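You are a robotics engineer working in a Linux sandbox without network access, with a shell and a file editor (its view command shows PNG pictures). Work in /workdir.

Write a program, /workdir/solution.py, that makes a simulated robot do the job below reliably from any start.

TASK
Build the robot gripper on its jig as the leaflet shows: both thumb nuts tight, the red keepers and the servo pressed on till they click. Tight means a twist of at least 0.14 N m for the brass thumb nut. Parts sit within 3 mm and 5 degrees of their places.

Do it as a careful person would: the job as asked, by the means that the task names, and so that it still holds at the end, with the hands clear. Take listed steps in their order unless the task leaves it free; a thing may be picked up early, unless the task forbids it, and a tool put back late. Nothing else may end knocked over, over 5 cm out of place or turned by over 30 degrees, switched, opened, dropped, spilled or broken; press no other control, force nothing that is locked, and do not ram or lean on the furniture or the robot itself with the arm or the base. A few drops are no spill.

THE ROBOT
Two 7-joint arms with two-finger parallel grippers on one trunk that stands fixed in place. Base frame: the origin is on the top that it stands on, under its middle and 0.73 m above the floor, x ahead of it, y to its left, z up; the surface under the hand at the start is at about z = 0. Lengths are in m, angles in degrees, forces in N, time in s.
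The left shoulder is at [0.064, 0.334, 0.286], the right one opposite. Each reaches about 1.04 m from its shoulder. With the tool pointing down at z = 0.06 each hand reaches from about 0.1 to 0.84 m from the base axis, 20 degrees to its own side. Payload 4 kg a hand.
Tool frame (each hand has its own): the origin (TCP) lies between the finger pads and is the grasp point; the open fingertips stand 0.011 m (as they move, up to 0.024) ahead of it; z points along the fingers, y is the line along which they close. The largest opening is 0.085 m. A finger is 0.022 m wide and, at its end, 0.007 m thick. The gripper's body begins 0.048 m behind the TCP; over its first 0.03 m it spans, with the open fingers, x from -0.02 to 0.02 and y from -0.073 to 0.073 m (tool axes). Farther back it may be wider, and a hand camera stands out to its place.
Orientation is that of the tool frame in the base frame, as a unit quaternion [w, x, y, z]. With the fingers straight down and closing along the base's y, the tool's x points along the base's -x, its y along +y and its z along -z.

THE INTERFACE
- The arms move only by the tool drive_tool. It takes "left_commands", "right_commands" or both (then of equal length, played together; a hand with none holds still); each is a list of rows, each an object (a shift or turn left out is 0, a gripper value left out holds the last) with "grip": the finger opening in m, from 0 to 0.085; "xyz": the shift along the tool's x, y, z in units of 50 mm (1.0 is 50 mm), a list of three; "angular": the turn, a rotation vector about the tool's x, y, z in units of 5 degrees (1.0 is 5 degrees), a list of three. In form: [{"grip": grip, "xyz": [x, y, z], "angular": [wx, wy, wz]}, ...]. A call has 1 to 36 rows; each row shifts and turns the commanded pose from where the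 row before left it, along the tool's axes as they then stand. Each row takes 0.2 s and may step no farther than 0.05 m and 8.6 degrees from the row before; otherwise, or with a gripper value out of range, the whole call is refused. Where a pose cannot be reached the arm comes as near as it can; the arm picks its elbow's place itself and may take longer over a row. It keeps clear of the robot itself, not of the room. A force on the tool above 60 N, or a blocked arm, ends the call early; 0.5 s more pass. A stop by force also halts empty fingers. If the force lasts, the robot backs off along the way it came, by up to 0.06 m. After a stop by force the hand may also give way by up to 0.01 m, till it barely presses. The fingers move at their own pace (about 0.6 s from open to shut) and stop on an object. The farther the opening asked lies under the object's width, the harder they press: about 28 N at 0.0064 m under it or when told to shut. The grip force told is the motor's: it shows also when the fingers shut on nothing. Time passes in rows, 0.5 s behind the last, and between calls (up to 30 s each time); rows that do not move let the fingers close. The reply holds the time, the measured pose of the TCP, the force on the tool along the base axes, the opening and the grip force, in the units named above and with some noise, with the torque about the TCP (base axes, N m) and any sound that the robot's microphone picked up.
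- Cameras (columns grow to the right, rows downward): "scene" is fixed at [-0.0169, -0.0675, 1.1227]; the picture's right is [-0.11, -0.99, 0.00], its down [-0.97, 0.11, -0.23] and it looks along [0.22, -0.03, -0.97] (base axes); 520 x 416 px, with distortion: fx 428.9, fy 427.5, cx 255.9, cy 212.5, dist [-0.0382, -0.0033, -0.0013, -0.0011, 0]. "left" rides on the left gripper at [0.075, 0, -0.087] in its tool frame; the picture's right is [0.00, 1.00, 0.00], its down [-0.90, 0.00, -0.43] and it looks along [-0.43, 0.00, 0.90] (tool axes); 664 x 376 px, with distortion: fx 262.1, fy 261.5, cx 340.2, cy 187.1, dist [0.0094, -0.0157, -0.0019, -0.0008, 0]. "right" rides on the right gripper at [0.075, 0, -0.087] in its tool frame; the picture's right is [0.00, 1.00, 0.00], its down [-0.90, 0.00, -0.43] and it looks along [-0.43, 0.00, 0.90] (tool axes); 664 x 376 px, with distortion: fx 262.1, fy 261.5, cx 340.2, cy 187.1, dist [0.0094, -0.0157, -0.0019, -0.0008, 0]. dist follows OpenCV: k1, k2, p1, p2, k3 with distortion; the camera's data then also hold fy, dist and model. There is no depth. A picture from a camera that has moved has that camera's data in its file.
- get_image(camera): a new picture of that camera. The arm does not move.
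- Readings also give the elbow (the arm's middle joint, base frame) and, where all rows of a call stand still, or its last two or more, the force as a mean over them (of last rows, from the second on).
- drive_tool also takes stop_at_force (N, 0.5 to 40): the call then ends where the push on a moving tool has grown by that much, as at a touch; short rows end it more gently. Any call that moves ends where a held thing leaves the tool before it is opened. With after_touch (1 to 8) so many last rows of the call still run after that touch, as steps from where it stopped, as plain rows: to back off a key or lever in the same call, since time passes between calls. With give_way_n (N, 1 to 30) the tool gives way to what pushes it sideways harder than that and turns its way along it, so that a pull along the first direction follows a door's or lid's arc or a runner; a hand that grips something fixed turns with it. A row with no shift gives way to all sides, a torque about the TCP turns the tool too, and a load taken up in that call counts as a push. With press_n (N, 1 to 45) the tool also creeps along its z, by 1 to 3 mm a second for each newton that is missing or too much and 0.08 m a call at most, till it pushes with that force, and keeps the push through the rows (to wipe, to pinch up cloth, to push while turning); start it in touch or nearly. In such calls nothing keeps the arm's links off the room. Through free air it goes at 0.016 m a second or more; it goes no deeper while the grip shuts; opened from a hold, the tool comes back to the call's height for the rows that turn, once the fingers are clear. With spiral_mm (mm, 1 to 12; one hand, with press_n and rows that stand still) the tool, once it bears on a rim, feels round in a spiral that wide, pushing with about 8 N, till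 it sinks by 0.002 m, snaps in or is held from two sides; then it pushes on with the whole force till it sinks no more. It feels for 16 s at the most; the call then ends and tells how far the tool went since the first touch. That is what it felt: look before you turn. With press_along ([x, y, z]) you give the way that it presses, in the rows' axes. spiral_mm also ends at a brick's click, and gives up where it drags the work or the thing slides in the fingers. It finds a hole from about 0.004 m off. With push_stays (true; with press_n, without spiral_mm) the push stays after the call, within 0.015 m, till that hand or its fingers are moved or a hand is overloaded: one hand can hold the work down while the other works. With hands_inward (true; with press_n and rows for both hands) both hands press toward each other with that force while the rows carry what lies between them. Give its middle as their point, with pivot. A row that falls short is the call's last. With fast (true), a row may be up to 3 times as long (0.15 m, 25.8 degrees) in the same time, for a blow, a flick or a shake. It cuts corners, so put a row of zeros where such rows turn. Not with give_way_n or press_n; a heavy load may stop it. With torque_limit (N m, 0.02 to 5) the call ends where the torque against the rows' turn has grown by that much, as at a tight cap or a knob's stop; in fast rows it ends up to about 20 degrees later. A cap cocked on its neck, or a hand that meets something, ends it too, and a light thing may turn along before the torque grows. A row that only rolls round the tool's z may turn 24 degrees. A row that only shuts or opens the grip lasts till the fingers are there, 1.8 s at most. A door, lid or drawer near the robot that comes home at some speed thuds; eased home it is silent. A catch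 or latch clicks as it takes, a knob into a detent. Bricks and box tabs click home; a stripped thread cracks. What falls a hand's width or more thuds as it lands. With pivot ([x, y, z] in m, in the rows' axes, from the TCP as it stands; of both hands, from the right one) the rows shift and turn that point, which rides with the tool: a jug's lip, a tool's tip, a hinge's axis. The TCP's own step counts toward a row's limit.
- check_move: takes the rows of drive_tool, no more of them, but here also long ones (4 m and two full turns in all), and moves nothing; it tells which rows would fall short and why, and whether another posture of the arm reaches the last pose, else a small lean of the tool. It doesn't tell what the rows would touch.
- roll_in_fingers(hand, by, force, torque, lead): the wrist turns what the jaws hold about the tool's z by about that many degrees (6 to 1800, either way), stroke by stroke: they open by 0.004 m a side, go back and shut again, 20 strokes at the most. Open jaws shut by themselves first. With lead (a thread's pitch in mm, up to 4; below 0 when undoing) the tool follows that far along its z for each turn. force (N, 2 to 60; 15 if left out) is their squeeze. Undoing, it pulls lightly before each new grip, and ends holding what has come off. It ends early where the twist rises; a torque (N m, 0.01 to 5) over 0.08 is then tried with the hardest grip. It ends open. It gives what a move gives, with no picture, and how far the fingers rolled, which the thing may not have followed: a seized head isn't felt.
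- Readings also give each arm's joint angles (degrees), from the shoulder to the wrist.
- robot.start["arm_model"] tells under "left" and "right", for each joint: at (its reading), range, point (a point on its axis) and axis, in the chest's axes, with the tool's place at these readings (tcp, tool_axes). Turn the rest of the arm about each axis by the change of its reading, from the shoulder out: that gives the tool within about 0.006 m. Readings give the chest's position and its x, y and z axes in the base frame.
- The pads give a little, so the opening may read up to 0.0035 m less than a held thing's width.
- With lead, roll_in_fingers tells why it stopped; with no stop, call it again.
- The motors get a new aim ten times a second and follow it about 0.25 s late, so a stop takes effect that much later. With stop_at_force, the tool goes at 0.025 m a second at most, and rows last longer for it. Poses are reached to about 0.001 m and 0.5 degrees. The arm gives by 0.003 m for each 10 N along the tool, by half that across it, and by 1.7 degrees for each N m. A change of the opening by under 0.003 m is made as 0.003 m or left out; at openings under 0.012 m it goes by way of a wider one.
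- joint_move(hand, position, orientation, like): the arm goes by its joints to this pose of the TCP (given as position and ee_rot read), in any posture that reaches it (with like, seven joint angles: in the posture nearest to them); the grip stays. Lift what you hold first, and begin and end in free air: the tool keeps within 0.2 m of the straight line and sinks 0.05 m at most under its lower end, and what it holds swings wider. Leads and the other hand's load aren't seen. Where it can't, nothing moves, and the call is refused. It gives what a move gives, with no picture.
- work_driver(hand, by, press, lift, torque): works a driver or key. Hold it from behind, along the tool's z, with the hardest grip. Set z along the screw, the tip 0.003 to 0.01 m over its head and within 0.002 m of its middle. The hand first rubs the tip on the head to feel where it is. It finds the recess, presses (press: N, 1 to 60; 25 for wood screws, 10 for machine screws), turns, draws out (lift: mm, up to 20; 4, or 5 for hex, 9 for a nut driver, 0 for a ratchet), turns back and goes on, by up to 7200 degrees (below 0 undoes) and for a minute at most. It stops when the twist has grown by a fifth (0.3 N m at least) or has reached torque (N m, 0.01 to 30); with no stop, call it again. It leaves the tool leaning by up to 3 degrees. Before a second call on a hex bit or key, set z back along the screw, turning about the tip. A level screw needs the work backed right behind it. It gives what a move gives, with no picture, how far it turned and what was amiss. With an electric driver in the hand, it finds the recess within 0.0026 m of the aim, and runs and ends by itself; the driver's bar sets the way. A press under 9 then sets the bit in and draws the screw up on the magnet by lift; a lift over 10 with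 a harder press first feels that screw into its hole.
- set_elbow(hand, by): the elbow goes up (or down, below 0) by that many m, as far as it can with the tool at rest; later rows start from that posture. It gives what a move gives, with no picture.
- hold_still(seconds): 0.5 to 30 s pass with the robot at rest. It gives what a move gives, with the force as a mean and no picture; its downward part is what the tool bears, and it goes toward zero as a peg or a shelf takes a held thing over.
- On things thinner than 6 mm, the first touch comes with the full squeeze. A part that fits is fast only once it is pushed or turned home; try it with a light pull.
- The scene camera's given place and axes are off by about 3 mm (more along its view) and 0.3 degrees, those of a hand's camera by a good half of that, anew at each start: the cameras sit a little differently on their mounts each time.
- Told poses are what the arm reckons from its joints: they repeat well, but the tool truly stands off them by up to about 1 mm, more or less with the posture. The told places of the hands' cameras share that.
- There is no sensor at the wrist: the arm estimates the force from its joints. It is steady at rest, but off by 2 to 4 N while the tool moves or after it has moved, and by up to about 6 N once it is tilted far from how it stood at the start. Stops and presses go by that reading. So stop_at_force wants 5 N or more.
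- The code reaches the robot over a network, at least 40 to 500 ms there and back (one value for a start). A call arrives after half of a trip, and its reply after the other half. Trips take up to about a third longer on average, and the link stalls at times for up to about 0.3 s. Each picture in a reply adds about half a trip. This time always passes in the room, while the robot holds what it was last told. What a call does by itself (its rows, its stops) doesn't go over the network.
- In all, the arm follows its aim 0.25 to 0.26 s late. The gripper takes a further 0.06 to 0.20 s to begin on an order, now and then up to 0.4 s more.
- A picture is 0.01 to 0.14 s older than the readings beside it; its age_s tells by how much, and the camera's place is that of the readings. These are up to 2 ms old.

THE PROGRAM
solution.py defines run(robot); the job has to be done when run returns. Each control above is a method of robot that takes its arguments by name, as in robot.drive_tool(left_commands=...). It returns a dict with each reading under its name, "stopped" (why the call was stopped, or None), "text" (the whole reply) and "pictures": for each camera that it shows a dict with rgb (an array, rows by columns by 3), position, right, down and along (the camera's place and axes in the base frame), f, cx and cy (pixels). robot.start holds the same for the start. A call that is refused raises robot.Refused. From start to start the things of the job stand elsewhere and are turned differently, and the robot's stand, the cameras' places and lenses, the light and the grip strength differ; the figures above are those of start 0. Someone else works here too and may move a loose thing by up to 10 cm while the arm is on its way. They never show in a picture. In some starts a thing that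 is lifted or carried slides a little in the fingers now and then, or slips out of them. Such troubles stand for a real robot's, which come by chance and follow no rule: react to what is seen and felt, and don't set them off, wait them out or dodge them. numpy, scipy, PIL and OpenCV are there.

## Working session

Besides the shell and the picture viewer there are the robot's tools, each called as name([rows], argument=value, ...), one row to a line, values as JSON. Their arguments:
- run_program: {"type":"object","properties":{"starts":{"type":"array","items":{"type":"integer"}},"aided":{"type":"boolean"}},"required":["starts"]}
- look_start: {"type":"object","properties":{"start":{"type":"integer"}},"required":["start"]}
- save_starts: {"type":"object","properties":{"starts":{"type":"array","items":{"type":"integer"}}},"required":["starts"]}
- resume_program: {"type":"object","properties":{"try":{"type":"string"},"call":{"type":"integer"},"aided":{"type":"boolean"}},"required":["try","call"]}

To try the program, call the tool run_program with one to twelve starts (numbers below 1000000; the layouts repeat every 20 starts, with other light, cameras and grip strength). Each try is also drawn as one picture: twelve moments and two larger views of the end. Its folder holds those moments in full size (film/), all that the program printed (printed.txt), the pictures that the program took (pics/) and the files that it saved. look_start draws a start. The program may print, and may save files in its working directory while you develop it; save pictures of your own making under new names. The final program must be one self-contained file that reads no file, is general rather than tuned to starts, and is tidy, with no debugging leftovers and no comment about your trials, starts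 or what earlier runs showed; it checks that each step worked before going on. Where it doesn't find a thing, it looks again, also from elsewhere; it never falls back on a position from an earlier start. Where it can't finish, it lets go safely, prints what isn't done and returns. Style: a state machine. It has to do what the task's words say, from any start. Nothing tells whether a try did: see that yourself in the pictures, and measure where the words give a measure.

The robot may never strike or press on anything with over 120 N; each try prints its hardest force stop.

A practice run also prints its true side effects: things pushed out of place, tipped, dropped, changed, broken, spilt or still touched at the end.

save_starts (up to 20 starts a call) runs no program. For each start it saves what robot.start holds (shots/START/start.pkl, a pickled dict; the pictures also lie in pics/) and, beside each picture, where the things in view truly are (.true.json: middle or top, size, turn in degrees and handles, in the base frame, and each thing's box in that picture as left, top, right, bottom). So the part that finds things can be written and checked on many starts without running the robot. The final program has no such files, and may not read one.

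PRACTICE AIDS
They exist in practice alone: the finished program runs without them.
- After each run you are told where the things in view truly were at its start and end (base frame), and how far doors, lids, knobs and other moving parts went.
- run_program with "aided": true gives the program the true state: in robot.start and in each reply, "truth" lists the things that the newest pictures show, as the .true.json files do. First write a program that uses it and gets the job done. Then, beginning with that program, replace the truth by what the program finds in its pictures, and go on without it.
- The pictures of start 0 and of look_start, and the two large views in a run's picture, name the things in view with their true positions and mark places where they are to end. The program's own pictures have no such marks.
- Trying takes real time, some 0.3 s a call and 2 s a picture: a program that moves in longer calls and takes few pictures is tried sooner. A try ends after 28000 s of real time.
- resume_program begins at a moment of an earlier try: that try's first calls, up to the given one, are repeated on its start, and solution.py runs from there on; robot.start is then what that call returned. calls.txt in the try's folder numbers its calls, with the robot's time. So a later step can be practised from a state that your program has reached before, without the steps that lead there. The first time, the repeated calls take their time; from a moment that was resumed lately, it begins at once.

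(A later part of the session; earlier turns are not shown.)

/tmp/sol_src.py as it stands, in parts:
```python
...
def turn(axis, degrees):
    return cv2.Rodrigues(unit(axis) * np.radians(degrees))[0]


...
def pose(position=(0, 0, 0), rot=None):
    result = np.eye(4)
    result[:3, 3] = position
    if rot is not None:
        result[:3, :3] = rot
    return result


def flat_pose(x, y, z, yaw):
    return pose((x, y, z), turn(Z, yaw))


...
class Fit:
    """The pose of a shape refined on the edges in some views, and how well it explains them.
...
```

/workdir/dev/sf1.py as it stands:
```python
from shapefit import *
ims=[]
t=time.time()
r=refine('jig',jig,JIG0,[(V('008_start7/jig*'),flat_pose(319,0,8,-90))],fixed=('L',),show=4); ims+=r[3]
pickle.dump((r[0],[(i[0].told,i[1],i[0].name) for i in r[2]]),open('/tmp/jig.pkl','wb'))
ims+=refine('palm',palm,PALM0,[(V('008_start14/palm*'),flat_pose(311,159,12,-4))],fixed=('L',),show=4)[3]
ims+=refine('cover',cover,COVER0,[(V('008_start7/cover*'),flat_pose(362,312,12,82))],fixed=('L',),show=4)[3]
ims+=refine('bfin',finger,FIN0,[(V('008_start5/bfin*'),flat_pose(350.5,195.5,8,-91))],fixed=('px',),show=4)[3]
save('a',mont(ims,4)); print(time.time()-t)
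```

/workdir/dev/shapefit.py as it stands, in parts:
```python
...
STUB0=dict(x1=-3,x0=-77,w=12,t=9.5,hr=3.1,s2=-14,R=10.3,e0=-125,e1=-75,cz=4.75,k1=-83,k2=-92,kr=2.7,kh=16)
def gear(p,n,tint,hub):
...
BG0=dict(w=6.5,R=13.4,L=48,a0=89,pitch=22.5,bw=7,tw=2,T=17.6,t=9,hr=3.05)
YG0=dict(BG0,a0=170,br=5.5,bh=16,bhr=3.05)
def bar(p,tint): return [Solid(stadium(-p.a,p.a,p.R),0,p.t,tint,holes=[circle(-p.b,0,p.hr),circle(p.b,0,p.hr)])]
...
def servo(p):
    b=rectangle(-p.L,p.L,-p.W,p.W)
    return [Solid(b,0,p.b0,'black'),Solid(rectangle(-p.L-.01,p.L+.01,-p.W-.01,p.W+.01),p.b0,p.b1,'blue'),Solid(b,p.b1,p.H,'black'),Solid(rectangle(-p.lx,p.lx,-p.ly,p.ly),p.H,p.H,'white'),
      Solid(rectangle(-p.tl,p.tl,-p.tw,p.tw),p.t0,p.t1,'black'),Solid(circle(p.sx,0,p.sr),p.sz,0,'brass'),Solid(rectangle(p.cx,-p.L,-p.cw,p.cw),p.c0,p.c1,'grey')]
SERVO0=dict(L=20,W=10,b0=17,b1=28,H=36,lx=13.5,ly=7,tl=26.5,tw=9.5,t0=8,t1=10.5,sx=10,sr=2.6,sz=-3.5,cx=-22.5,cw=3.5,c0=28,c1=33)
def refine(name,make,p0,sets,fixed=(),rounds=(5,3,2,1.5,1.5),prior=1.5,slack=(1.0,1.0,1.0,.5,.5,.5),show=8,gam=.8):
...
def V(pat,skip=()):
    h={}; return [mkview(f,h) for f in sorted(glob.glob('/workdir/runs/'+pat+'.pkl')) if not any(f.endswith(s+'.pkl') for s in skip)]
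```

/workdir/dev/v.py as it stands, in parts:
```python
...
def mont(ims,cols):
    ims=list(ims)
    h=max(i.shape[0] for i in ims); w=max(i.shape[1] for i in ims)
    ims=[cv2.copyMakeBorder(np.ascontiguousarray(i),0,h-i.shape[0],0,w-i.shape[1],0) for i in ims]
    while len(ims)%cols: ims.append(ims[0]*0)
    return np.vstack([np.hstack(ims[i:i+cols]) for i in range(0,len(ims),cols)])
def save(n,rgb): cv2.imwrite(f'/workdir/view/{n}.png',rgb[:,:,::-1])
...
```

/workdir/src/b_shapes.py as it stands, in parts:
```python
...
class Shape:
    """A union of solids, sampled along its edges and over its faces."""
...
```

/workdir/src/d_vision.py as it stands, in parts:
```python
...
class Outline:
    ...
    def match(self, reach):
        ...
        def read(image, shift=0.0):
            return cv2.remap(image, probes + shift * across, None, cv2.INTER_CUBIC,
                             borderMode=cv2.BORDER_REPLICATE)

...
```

View /workdir/view/a.png

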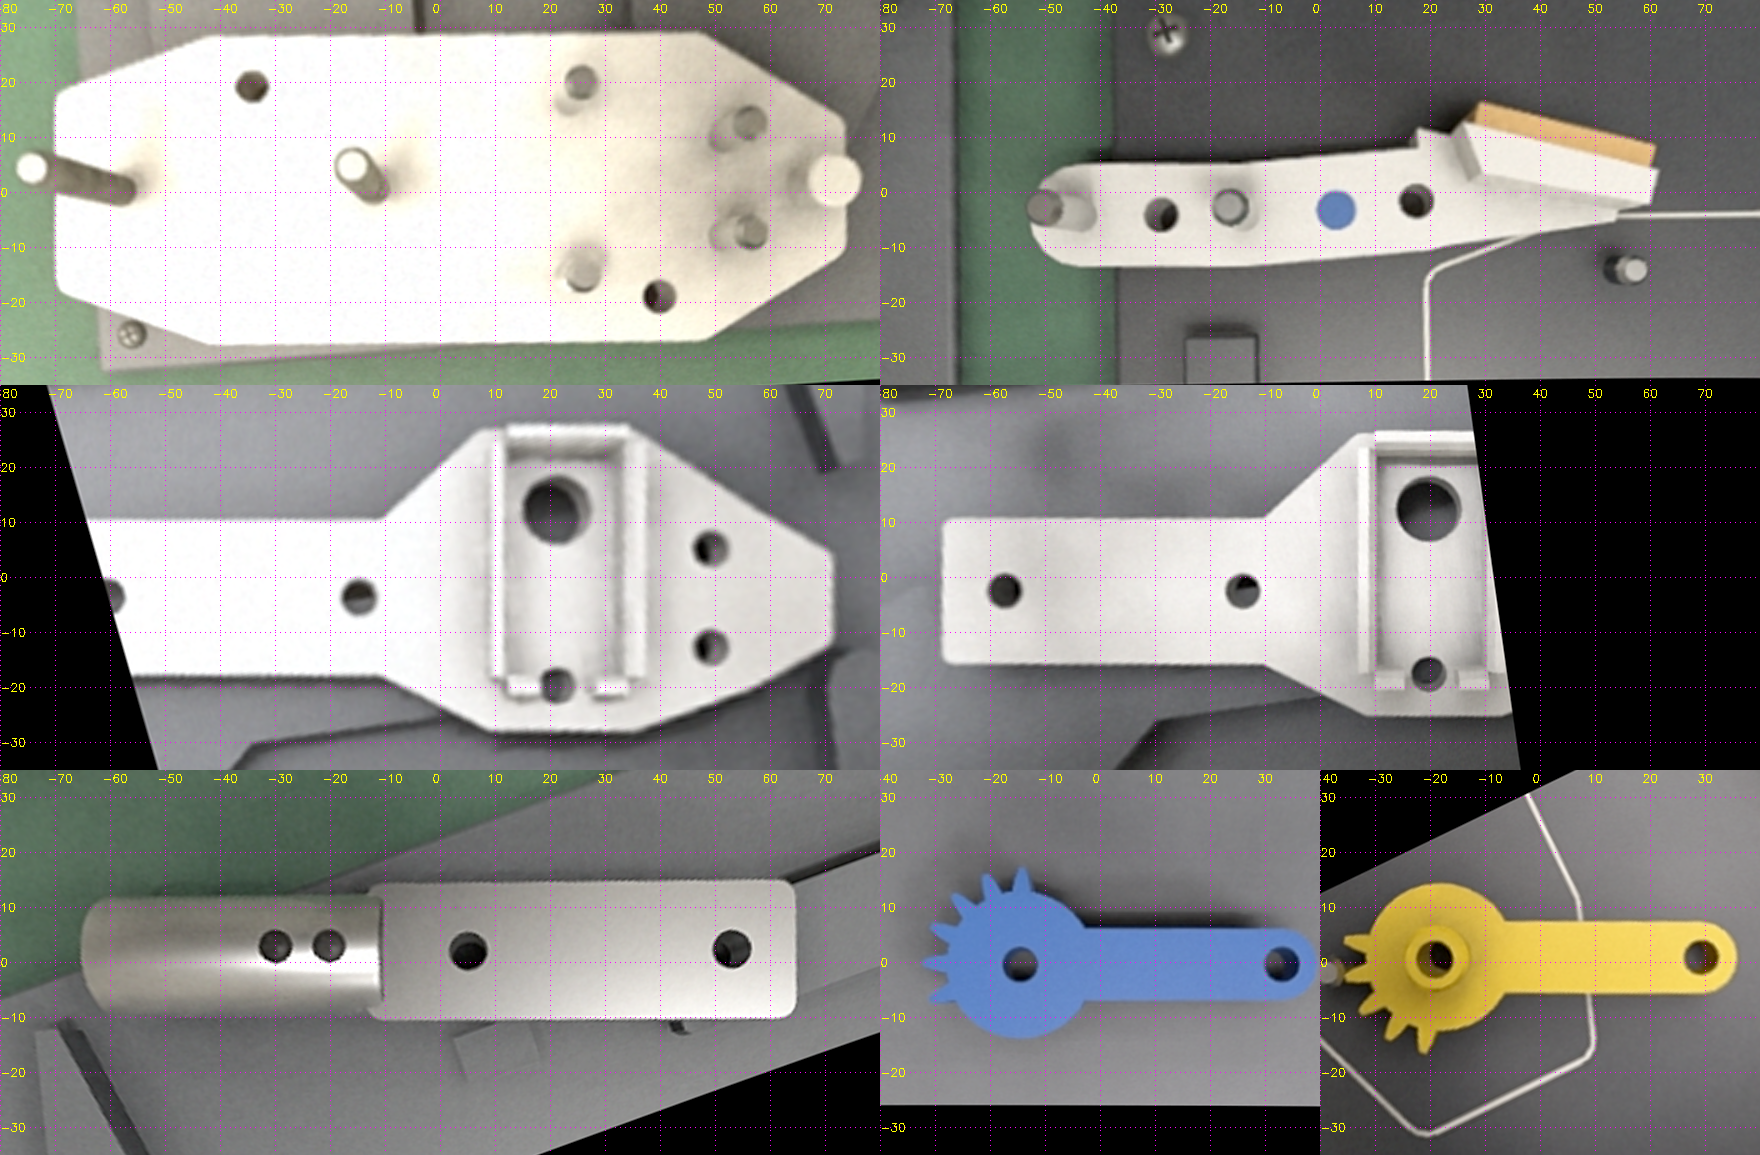

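```bash
cd /workdir; sed -i 's/probes + shift \* across, None/probes + float(shift) * across, None/' src/d_vision.py; cd dev; python3 sf1.py
```

```text
jig set pose [319.37  -0.07   9.09] -90.0 0.3
jig edges [0.82 0.84 0.83 0.83 0.77 0.73 0.79 0.75 0.7  0.74 0.8  0.82 0.77 0.78 0.74 0.73 0.78 0.75]
   ax=39.95,ay=-55.58,ar=10.68,f1x=70.98?,f1y=-58.79,f2x=97.89?,f2y=-49.58,ex=134.03,f3y=-34.71,iy=-24.55,f4x=93.03,f5x=93.50,f5y=-28.50,f6x=65.57?,f6y=-38.19,W=77.25,x0=-83.94,y0=19.20,x1=-54.68,y1=29.76,x2=36.70,x3=63.69,y3=12.96,dx=104.43,dy=60.42,dr=5.29,bx0=-132.72?,bx1=-116.94,by=7.75,bh=5.15,p1x=-46.19,p1y=19.08,p2x=28.09,p2y=-20.14,q1x=53.74,q1y=52.09,q2x=97.45,q2y=38.74,r=2.93,h=7.90,ch=2.58,tr=1.98
palm set pose [312.15 159.54  13.09] -3.6 0.7
palm edges [0.85 0.85 0.87 0.83 0.77 0.74 0.72 0.72]
   y0=18.04,x1=-43.99,W=28.08,x2=45.98,y3=12.03,t=12.12,h1x=-35.95,h1y=18.95,h2x=37.97,h2y=-19.97,hr=3.06,s1=-59.90,s2=-13.91,sr=2.90,sh=42.03,sch=1.57,str=2.01,gx=22.06,gy=15.98,lx=50.15,ly=9.04,r=2.94,h=26.32,h2=26.85,ch=2.05,tr=1.91,px=65.47,pr=4.57,ph=21.19
cover set pose [361.74 311.56  11.58] 82.3 0.1
cover edges [0.75 0.68 0.57 0.46 0.62 0.59]
   w=14.14,x1=-9.83,x2=9.92,x3=36.02,ya=-24.08,yb=30.82,y4=7.86,t=10.12,s1=-59.86,s2=-13.76,sr=3.43,gx=22.13,gy=16.04,br=6.32,hr=3.48,lx=49.99,ly=9.02,pw=10.17,wt=2.76,p0=-14.54,p1=26.49,sl=4.77,H=16.44
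bfin set pose [350.83 195.97   9.11] -91.1 0.7
bfin edges [0.86 0.84 0.78 0.85 0.81 0.82 0.78 0.82 0.74]
   R=9.14,o1x=29.49?,o2x=59.32?,o2y=-6.52,pa=-14.05,u1=93.02,v0=21.99,v2=29.58,u00=54.68,i2x=60.45,i2y=11.92,i1x=28.20?,t=12.12,h1x=14.48,h1y=0.06,h2x=60.15,h2y=2.41,hr=3.13,dx=45.71,dy=0.80,dr=3.56,u0=62.15,v1=23.36,H=24.18,w0=62.66,w1=92.01,v3=33.62,z0=0.90,z1=23.18,r=3.01,h=29.23,ch=1.42,tr=2.05
18.44368886947632
```

View /workdir/view/a.png

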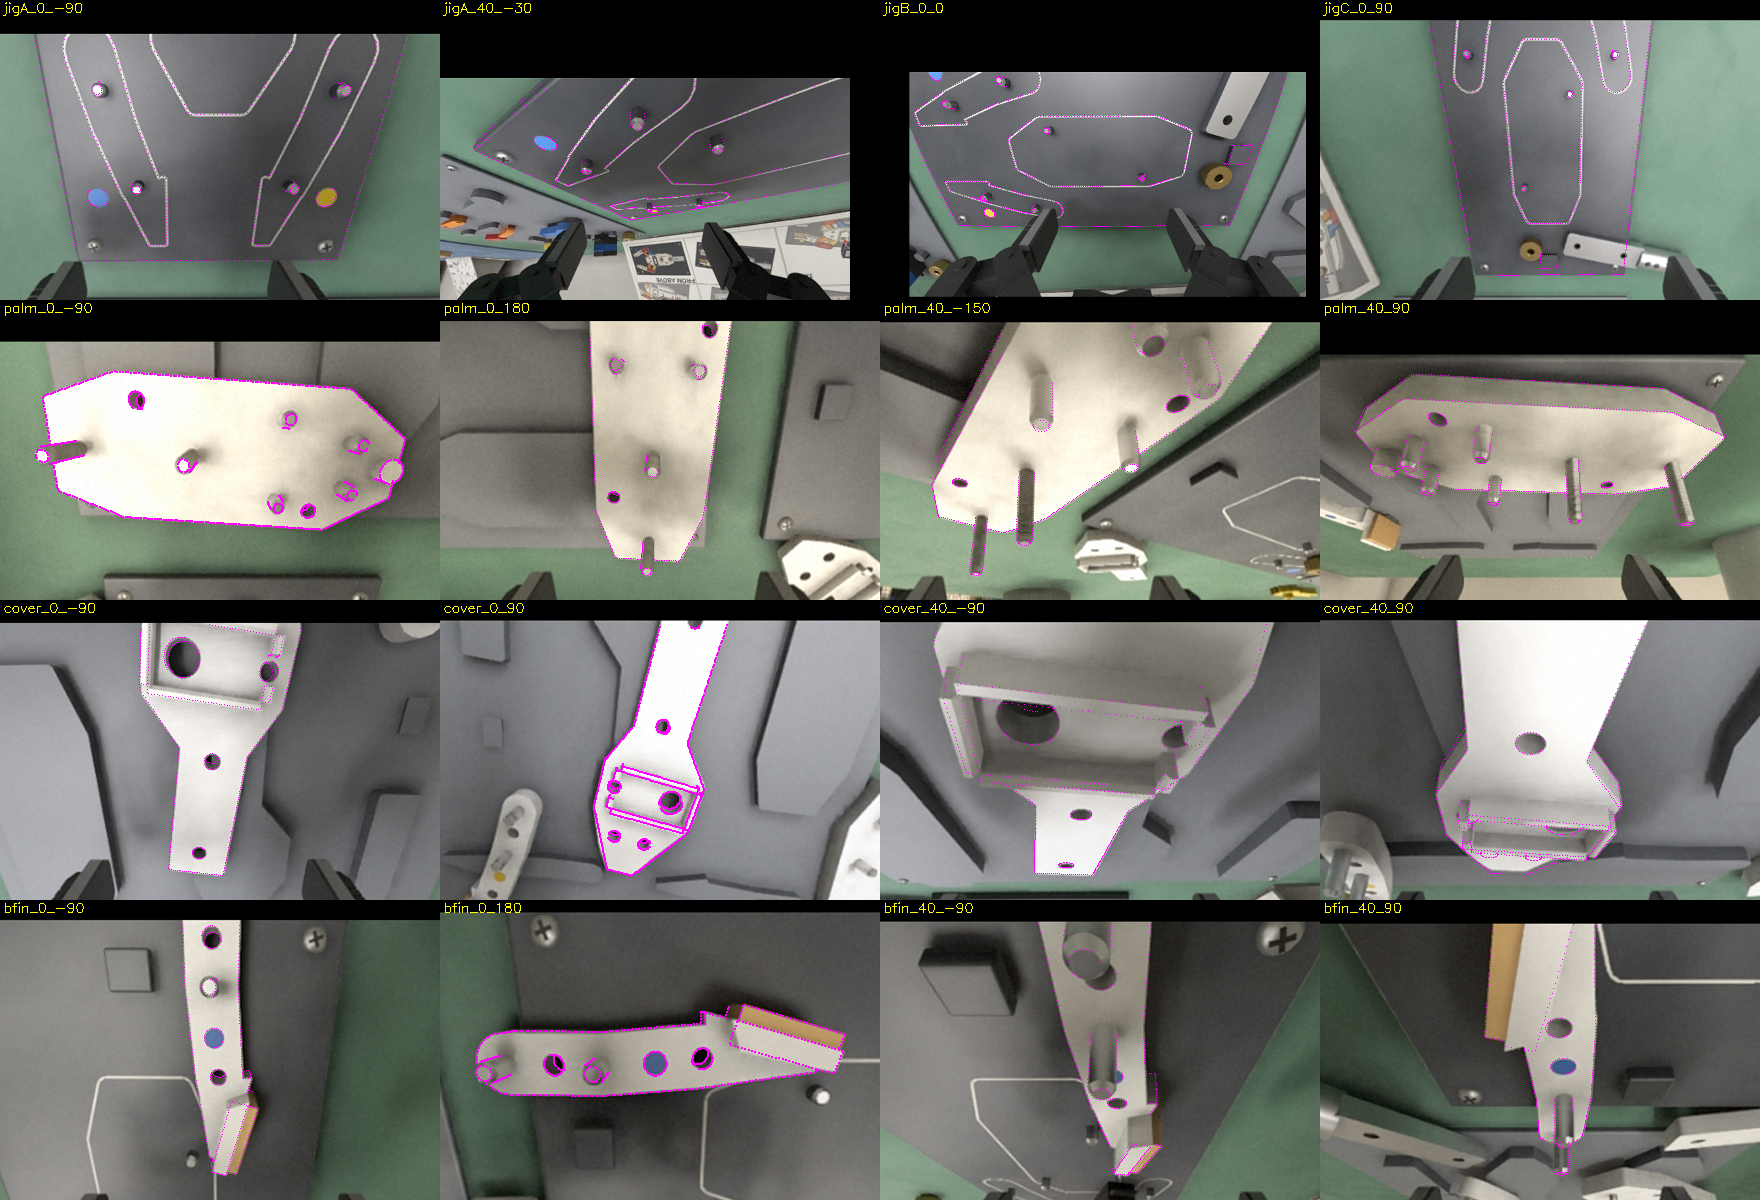

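```bash
cd /workdir/dev; cat > sf2.py <<'E'
from shapefit import *
ims=[]
def at(c,yaw,loc): return pose(np.array(c)-turn(Z,yaw)@loc,turn(Z,yaw))
ims+=refine('stub',stub,STUB0,[(V('005_start0/stub*'),at((469,268,16),-110,(-64,0,5))),(V('008_start5/stub*'),at((439,204,11),130,(-64,0,5)))],fixed=('s2',),show=4)[3]
ims+=refine('bgear',lambda p:gear(p,6,'blue',0),BG0,[(V('005_start0/bgear*'),flat_pose(365,-267,12,-90))],fixed=('L',),show=2)[3]
ims+=refine('ygear',lambda p:gear(p,5,'yellow',1),YG0,[(V('005_start0/ygear*'),at((303,11,8),154,(18.5,-1,0))),(V('008_start9/ygear*'),at((300,206,8),154+125,(18.5,-1,0)))],fixed=('L',),show=2)[3]
ims+=refine('link',lambda p:bar(p,'orange'),dict(a=24,R=6,t=9,b=24,hr=3),[(V('005_start0/link*'),flat_pose(358,-413,4,-92))],fixed=('b',),show=1)[3]
ims+=refine('keeper',lambda p:bar(p,'red'),dict(a=14.5,R=7.5,t=9,b=14.5,hr=3),[(V('005_start0/keeper*'),flat_pose(320,-475,12,-90))],fixed=('b',),show=1)[3]
ims+=refine('nut',nut,dict(R=10.1,t=14,hr=3.3),[(V('005_start0/nut*'),flat_pose(315,-80,8,0))],fixed=('R',),show=2)[3]
Rs=turn(Z,68)@turn(Y,-7); R2=turn(Z,11)@turn(X,90)
S=Shape(servo(NS(**SERVO0))); vs=V('008_start9/servoside*'); v5=V('008_start5/servo*')
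best=max((Fit(S,pose(np.array([381,-342,10])-R@S.centre,R),vs,reaches=(14,9,5,3)) for R in [turn(Z,11+a)@turn(X,b) for a in(0,180) for b in (90,-90)]),key=lambda f:f.score)
b5=max((Fit(S,pose(np.array([344,-3,27])-R@S.centre,R),v5,reaches=(14,9,5,3)) for R in [turn(Z,68+a)@turn(Y,-7) for a in(0,180)]),key=lambda f:f.score+f.pose[2,0])
ims+=refine('servo',servo,SERVO0,[(v5,b5.pose),(vs,best.pose)],fixed=('L',),show=4,gam=.55)[3]
save('b',mont(ims,4))
E
python3 sf2.py
```

```text
stub set pose [448.95 206.38  14.65] -109.1 3.1
stub set pose [398.38 251.85   5.4 ] 129.9 1.9
stub edges [0.78 0.84 0.7  0.85 0.82 0.82 0.8  0.85 0.85 0.83 0.78 0.76 0.83 0.82 0.72 0.73]
   x1=-2.95,x0=-77.77,w=12.02,t=9.81,hr=3.35,R=11.01,e0=-125.45,e1=-74.96,cz=4.86,k1=-82.95,k2=-91.94,kr=2.81,kh=16.25
bgear set pose [ 364.63 -265.56   12.18] -89.8 1.2
bgear edges [0.77 0.71 0.83 0.83 0.78 0.8 ]
   w=6.55,R=13.50,a0=88.85,pitch=22.48,bw=7.49,tw=2.17,T=17.73,t=9.01,hr=3.27
ygear set pose [318.48   1.72   8.01] 154.2 0.6
ygear set pose [297.25 223.05   7.05] -80.7 0.4
ygear edges [0.82 0.82 0.79 0.85 0.85 0.88 0.88 0.88 0.84 0.81 0.82 0.81]
   w=6.57,R=13.56,a0=170.01,pitch=22.49,bw=7.62,tw=2.31,T=17.83,t=9.03,hr=3.27,br=5.02,bh=16.03,bhr=3.23
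link set pose [ 357.64 -414.14    4.49] -92.0 0.8
link edges [0.91 0.83 0.87 0.88 0.88 0.88]
   a=23.96,R=6.30,t=8.93,hr=3.25
keeper set pose [ 320.3  -475.86   12.03] -89.8 1.0
keeper edges [0.83 0.83 0.85 0.85 0.83]
   a=14.46,R=7.60,t=9.02,hr=3.16
nut set pose [314.82 -81.34   7.49] 0.5 2.0
nut edges [0.46 0.49 0.85 0.82 0.85 0.85 0.83]
   t=14.73,hr=3.79
servo set pose [343.18  -6.34  12.05] -108.1 7.6
servo set pose [ 377.5  -323.76    8.48] -166.8 90.5
servo edges [0.55 0.69 0.58 0.68 0.52 0.57 0.54 0.56 0.51 0.56 0.71 0.67 0.52 0.64 0.36 0.4  0.47 0.46]
   W=9.97,b0=17.06?,b1=28.05?,H=35.98,lx=13.34,ly=5.87,tl=26.53,tw=9.02,t0=7.83,t1=10.23,sx=9.70,sr=2.64,sz=-3.40,cx=-23.12,cw=4.02,c0=28.06,c1=33.16
```

```bash
cd /workdir && ls -la . src dev && cat src/a_geometry.py
```

```text
.:
total 52
drwxr-xr-x  9 agent agent 4096 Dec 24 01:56 .
drwxr-xr-x 22 root  root  4096 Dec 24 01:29 ..
drwxr-xr-x  2 agent agent 4096 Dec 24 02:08 dev
drwxr-xr-x  2 agent agent 4096 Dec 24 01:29 pics
drwxr-xr-x 19 agent agent 4096 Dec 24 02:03 runs
drwxr-xr-x 22 agent agent 4096 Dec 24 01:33 shots
-rw-r--r--  1 agent agent 8376 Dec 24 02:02 solution.py
drwxr-xr-x  2 agent agent 4096 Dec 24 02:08 src
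drwxr-xr-x  3 agent agent 4096 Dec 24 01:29 start0
drwxr-xr-x  2 agent agent 4096 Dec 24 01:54 view

dev:
total 52
drwxr-xr-x 2 agent agent 4096 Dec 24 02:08 .
drwxr-xr-x 9 agent agent 4096 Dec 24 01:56 ..
-rw-r--r-- 1 agent agent  256 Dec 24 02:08 build.py
-rw-r--r-- 1 agent agent 1850 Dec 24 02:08 env.py
-rw-r--r-- 1 agent agent  807 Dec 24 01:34 mont.py
-rw-r--r-- 1 agent agent  607 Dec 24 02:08 sf1.py
-rw-r--r-- 1 agent agent 1614 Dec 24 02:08 sf2.py
-rw-r--r-- 1 agent agent 7455 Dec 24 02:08 shapefit.py
-rw-r--r-- 1 agent agent  574 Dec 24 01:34 tr.py
-rw-r--r-- 1 agent agent 1879 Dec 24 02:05 v.py
-rw-r--r-- 1 agent agent 4008 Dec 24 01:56 xarm.py
-rw-r--r-- 1 agent agent 3009 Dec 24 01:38 xlib.py

src:
total 40
drwxr-xr-x 2 agent agent  4096 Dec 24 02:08 .
drwxr-xr-x 9 agent agent  4096 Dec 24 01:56 ..
-rw-r--r-- 1 agent agent  2270 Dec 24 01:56 a_geometry.py
-rw-r--r-- 1 agent agent  9281 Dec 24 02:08 b_shapes.py
-rw-r--r-- 1 agent agent  1366 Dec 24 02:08 c0_gripper.py
-rw-r--r-- 1 agent agent 12189 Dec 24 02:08 d_vision.py
"""Builds the robot gripper on its jig, step by step as the leaflet shows.

Lengths are in mm and angles in degrees; a pose is a 4 x 4 matrix in the base frame.
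"""
import itertools

import cv2
import numpy as np
from scipy import ndimage
from scipy.spatial.transform import Rotation

X, Y, Z = np.eye(3)


# ---------------------------------------------------------------- geometry

def unit(v):
    v = np.asarray(v, float)
    return v / np.maximum(np.linalg.norm(v, axis=-1, keepdims=True), 1e-9)


def turn(axis, degrees):
    return cv2.Rodrigues(unit(axis) * np.radians(degrees))[0]


def turn_vector(rot):
    return np.degrees(Rotation.from_matrix(rot).as_rotvec())


def turn_between(a, b):
    """The shortest rotation that takes direction a to direction b."""
    return turn(np.cross(a, b), angle(a, b))


def angle(a, b):
    return float(np.degrees(np.arccos(np.clip(unit(a) @ unit(b), -1, 1))))


def bearing(v):
    return float(np.degrees(np.arctan2(v[1], v[0])))


def wrap(degrees):
    return (degrees + 180) % 360 - 180


def pose(position=(0, 0, 0), rot=None):
    result = np.eye(4)
    result[:3, 3] = position
    if rot is not None:
        result[:3, :3] = rot
    return result


def flat_pose(x, y, z, yaw):
    return pose((x, y, z), turn(Z, yaw))


def inverse(frame):
    return pose(-frame[:3, :3].T @ frame[:3, 3], frame[:3, :3].T)


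def apply(frame, points):
    return np.asarray(points, float) @ frame[:3, :3].T + frame[:3, 3]


def shifted(frame, by):
    return pose(frame[:3, 3] + by, frame[:3, :3])


def turned(frame, rot, about):
    return pose(about + rot @ (frame[:3, 3] - about), rot @ frame[:3, :3])


def gap(a, b, point=(0, 0, 0)):
    """How far apart two poses put a point, and by what angle they differ."""
    return (float(np.linalg.norm(apply(a, point) - apply(b, point))),
            float(np.linalg.norm(turn_vector(a[:3, :3].T @ b[:3, :3]))))


def blend(a, b, share):
    vector = turn_vector(a[:3, :3].T @ b[:3, :3])
    return pose(a[:3, 3] + share * (b[:3, 3] - a[:3, 3]),
                a[:3, :3] @ turn(vector, share * np.linalg.norm(vector)))


def tool_down(yaw):
    """Fingers straight down, with the hand camera looking toward that bearing."""
    return turn(Z, yaw) @ np.diag([-1.0, 1.0, -1.0])
```

```bash
cd /workdir && cat src/b_shapes.py src/c0_gripper.py
```

```text
# ---------------------------------------------------------------- solid models

def arc(x, y, radius, first, last, count):
    angles = np.radians(np.linspace(first, last, count))
    return [(x + radius * np.cos(a), y + radius * np.sin(a)) for a in angles]


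def circle(x, y, radius):
    count = 16 if radius < 5 else 32
    return arc(x, y, radius, 0, 360 - 360 / count, count)


def rectangle(x0, x1, y0, y1):
    return [(x0, y0), (x1, y0), (x1, y1), (x0, y1)]


def stadium(x0, x1, radius):
    return arc(x1, 0, radius, -90, 90, 11) + arc(x0, 0, radius, 90, 270, 11)


def mirrored(outline):
    return [(x, -y) for x, y in reversed(outline)]


def symmetric(half):
    return mirrored(half) + list(half)


def ray_span(origins, rays, low, high):
    """Where rays enter and leave a box, as distances from their origins."""
    rays = np.where(np.abs(rays) < 1e-9, 1e-9, rays)
    a, b = (low - origins) / rays, (high - origins) / rays
    return np.maximum(np.minimum(a, b).max(-1), 0), np.maximum(a, b).min(-1)


class Solid:
    """An outline drawn up from z0 to z1. Its top may be shrunk; with z0 == z1 it is paint."""
    CELLS = 4

    def __init__(self, outline, z0, z1, tint, holes=(), shrink=1.0, frame=None, line=False):
        self.rings = [self.wound(outline, 1)] + [self.wound(hole, -1) for hole in holes]
        self.z0, self.z1, self.tint, self.shrink, self.line = z0, z1, tint, shrink, line
        self.frame = np.eye(4) if frame is None else frame
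        self.middle = self.rings[0].mean(0)
        self.corner = self.rings[0].min(0) - 1
        size = np.ceil((self.rings[0].max(0) + 1 - self.corner) * self.CELLS).astype(int)
        self.mask = np.zeros(size[::-1], np.uint8)
        cells = [np.round((ring - self.corner) * self.CELLS).astype(np.int32) for ring in self.rings]
        cv2.fillPoly(self.mask, cells, 1)

    @staticmethod
    def wound(outline, sense):
        ring = np.array(outline, float)
        return ring if cv2.contourArea(ring.astype(np.float32), True) * sense > 0 else ring[::-1]

    def contains(self, points):
        local = apply(inverse(self.frame), points)
        inside = (local[:, 2] > self.z0) & (local[:, 2] < self.z1)
        local = local[inside]
        scale = 1 + (self.shrink - 1) * (local[:, 2:] - self.z0) / max(self.z1 - self.z0, 1e-9)
        inside[inside] = self.covers(self.middle + (local[:, :2] - self.middle) / scale)
        return inside

    def covers(self, xy):
        cell = np.round((xy - self.corner) * self.CELLS).astype(int)
        cell = np.clip(cell, 0, np.array(self.mask.shape[::-1]) - 1)
        return self.mask[cell[:, 1], cell[:, 0]] > 0

    def walls(self, ring):
        low = np.column_stack([ring, np.full(len(ring), self.z0)])
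        high = np.column_stack([self.middle + (ring - self.middle) * self.shrink,
                                np.full(len(ring), self.z1 + 1e-3)])
        return low, high, unit(np.cross(np.roll(low, -1, 0) - low, high - low))

    def edges(self):
        """Each edge as its two ends and the normals of the two faces that meet there."""
        found = []
        for ring in self.rings:
            low, high, side = self.walls(ring)
            for i in range(len(ring)):
                j = (i + 1) % len(ring)
                found.append((high[i], high[j], Z, side[i]))
                if self.z1 > self.z0:
                    found.append((low[j], low[i], -Z, side[i]))
                    if np.cross(side[i - 1], side[i])[2] > 0:
                        found.append((low[i], high[i], side[i - 1], side[i]))
        found = np.array(found) @ self.frame[:3, :3].T
        found[:, :2] += self.frame[:3, 3]
        return found

    def surface(self, spacing):
        """Points spread evenly over the faces, with their normals."""
        first, last = self.rings[0].min(0), self.rings[0].max(0)
        grid = np.mgrid[first[0] + spacing / 2:last[0]:spacing, first[1] + spacing / 2:last[1]:spacing]
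        grid = grid.reshape(2, -1).T
        grid = grid[self.covers(grid)]
        top = self.middle + (grid - self.middle) * self.shrink
        points = [np.insert(top, 2, self.z1, 1), np.insert(grid, 2, self.z0, 1)]
        normals = [np.tile(Z, (len(grid), 1)), np.tile(-Z, (len(grid), 1))]
        low, high, side = self.walls(self.rings[0])
        lengths = np.linalg.norm(np.roll(low, -1, 0) - low, axis=1)
        place = np.interp(np.arange(spacing / 2, lengths.sum(), spacing),
                          np.append(0, lengths.cumsum()), np.arange(len(low) + 1))
        i, share = place.astype(int) % len(low), (place % 1)[:, None]
        layers = max(1, round((self.z1 - self.z0) / spacing))
        for rise in (np.arange(layers) + 0.5) / layers:
            level = low + rise * (high - low)
            points.append(level[i] * (1 - share) + level[(i + 1) % len(low)] * share)
            normals.append(side[i])
        return apply(self.frame, np.vstack(points)), np.vstack(normals) @ self.frame[:3, :3].T


class Shape:
    """A union of solids, sampled along its edges and over its faces."""

    def __init__(self, solids, cell=0.5, spacing=1.5):
        self.solids, self.cell, self.spacing = solids, cell, spacing
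        self.edges = np.vstack([solid.edges() for solid in solids])
        self.corners = self.edges[:, 0]
        self.low, self.high = self.corners.min(0), self.corners.max(0)
        self.centre = (self.low + self.high) / 2
        self.radius = np.linalg.norm(self.corners - self.centre, axis=1).max()
        self.fill_voxels()
        self.sample_edges()
        self.sample_faces()

    def fill_voxels(self):
        self.origin = self.low - self.cell
        self.voxels = np.zeros(np.ceil((self.high - self.low) / self.cell).astype(int) + 3, bool)
        for solid in self.solids:
            ends = (solid.edges()[:, 0] - self.origin) / self.cell
            block = tuple(slice(int(a), int(b) + 1) for a, b in zip(ends.min(0), ends.max(0)))
            cells = np.mgrid[block]
            points = self.origin + (cells.reshape(3, -1).T + 0.5) * self.cell
            self.voxels[block] |= solid.contains(points).reshape(cells.shape[1:])

    def sample_edges(self):
        owner = np.concatenate([[i] * len(solid.edges()) for i, solid in enumerate(self.solids)])
        spans = self.edges[:, 1] - self.edges[:, 0]
        lengths = np.linalg.norm(spans, axis=1)
        counts = np.ceil(lengths / self.spacing).astype(int)
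        edge = np.repeat(np.arange(len(counts)), counts)
        share = np.concatenate([(np.arange(n) + 0.5) / max(n, 1) for n in counts])
        points = self.edges[edge, 0] + share[:, None] * spans[edge]
        first, second = self.edges[edge, 2], self.edges[edge, 3]
        paint = np.array([solid.z0 == solid.z1 for solid in self.solids])[owner[edge]]
        buried = self.contains(points + 0.4 * unit(first + second))
        flush = self.contains(points + 0.4 * second - 0.2 * first)
        joint = self.contains(points + 0.2 * first - 0.5 * second) & (np.sum(first * second, 1) < 0.3)
        keep = np.flatnonzero(paint | ~(buried | flush | joint))
        keep = np.random.default_rng(0).permutation(keep)
        self.edge, self.share = edge[keep], share[keep]
        self.points, self.first, self.second = points[keep], first[keep], second[keep]
        self.steps = spans[self.edge] / counts[self.edge, None]
        self.paint = paint[keep]
        self.sharp = np.sum(self.first * self.second, 1) < 0.8
        self.line = np.array([solid.line for solid in self.solids])[owner[self.edge]]
        self.tint = np.array([TINTS.index(solid.tint) for solid in self.solids])[owner[self.edge]]

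    def sample_faces(self):
        faces = [(*solid.surface(self.spacing), solid.tint) for solid in self.solids if solid.z1 > solid.z0]
        points, normals = np.vstack([face[0] for face in faces]), np.vstack([face[1] for face in faces])
        tints = np.concatenate([[TINTS.index(tint)] * len(spots) for spots, _, tint in faces]).astype(int)
        for solid in self.solids:
            if solid.z1 == solid.z0 and not solid.line:
                tints[solid.covers(points[:, :2]) & (np.abs(points[:, 2] - solid.z1) < 0.01)] = \
                    TINTS.index(solid.tint)
        keep = np.random.default_rng(0).permutation(np.flatnonzero(~self.contains(points + 0.3 * normals)))
        self.face_points, self.face_normals, self.face_tint = points[keep], normals[keep], tints[keep]
        self.cloud = np.vstack([self.face_points, self.points[self.sharp & ~self.paint]])

    def contains(self, points):
        return np.any([solid.contains(points) for solid in self.solids], axis=0)

    def hides(self, points, eye):
        """Which points this shape hides from the eye (all in the shape's own frame)."""
        rays = unit(eye - points)
        enter, leave = ray_span(points, rays, self.low, self.high)
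        hidden = enter < leave
        if hidden.any():
            way = enter[hidden, None] + (leave - enter)[hidden, None] * np.linspace(0.04, 1, 24)
            probes = points[hidden, None] + way[..., None] * rays[hidden, None]
            cells = ((probes - self.origin) / self.cell).astype(int)
            hidden[hidden] = self.voxels[cells[..., 0], cells[..., 1], cells[..., 2]].any(1)
        return hidden


# ---------------------------------------------------------------- the robot's hand

TINTS = ("green", "red", "orange", "yellow", "brass", "blue", "white", "black", "grey")
CAMERA_PLACE = np.array([75.0, 0.0, -87.0])
WIDEST = 85.0
FINGER_BOXES = 9


def fingertip(opening):
    """How far the fingertips stand ahead of the TCP: they swing on links as the jaws close."""
    return float(np.sqrt(57.5 ** 2 - (opening / 2 - 5.5) ** 2) - 33)


def gripper_boxes(opening, closing_to=None):
    """The hand as boxes in the tool frame; with `closing_to`, the fingers sweep to that opening."""
    outer = opening / 2
    inner = outer if closing_to is None else closing_to / 2
    tip = fingertip(2 * inner)
    finger = [((-11, inner, tip - 7), (11, outer + 7, tip)),
              ((-11.5, inner, tip - 38), (11.5, outer + 12.5, tip - 6)),
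              ((-15, inner - 3, tip - 56), (15, outer + 32, tip - 36)),
              ((-20, inner - 5, -98), (20, 63 + outer / 4, tip - 50))]
    boxes = []
    for low, high in finger:
        boxes += [(low, high), ((low[0], -high[1], low[2]), (high[0], -low[1], high[2]))]
    boxes += [((-20, -40, -98), (20, 40, -48)), ((-40, -40, -330), (40, 40, -98)),
              ((38, -16, -125), (101, 16, -79)), ((-58, -18, -119), (-28, 18, -79)),
              ((30, -48, -166), (82, 48, -139))]
    return np.array(boxes, float)
```

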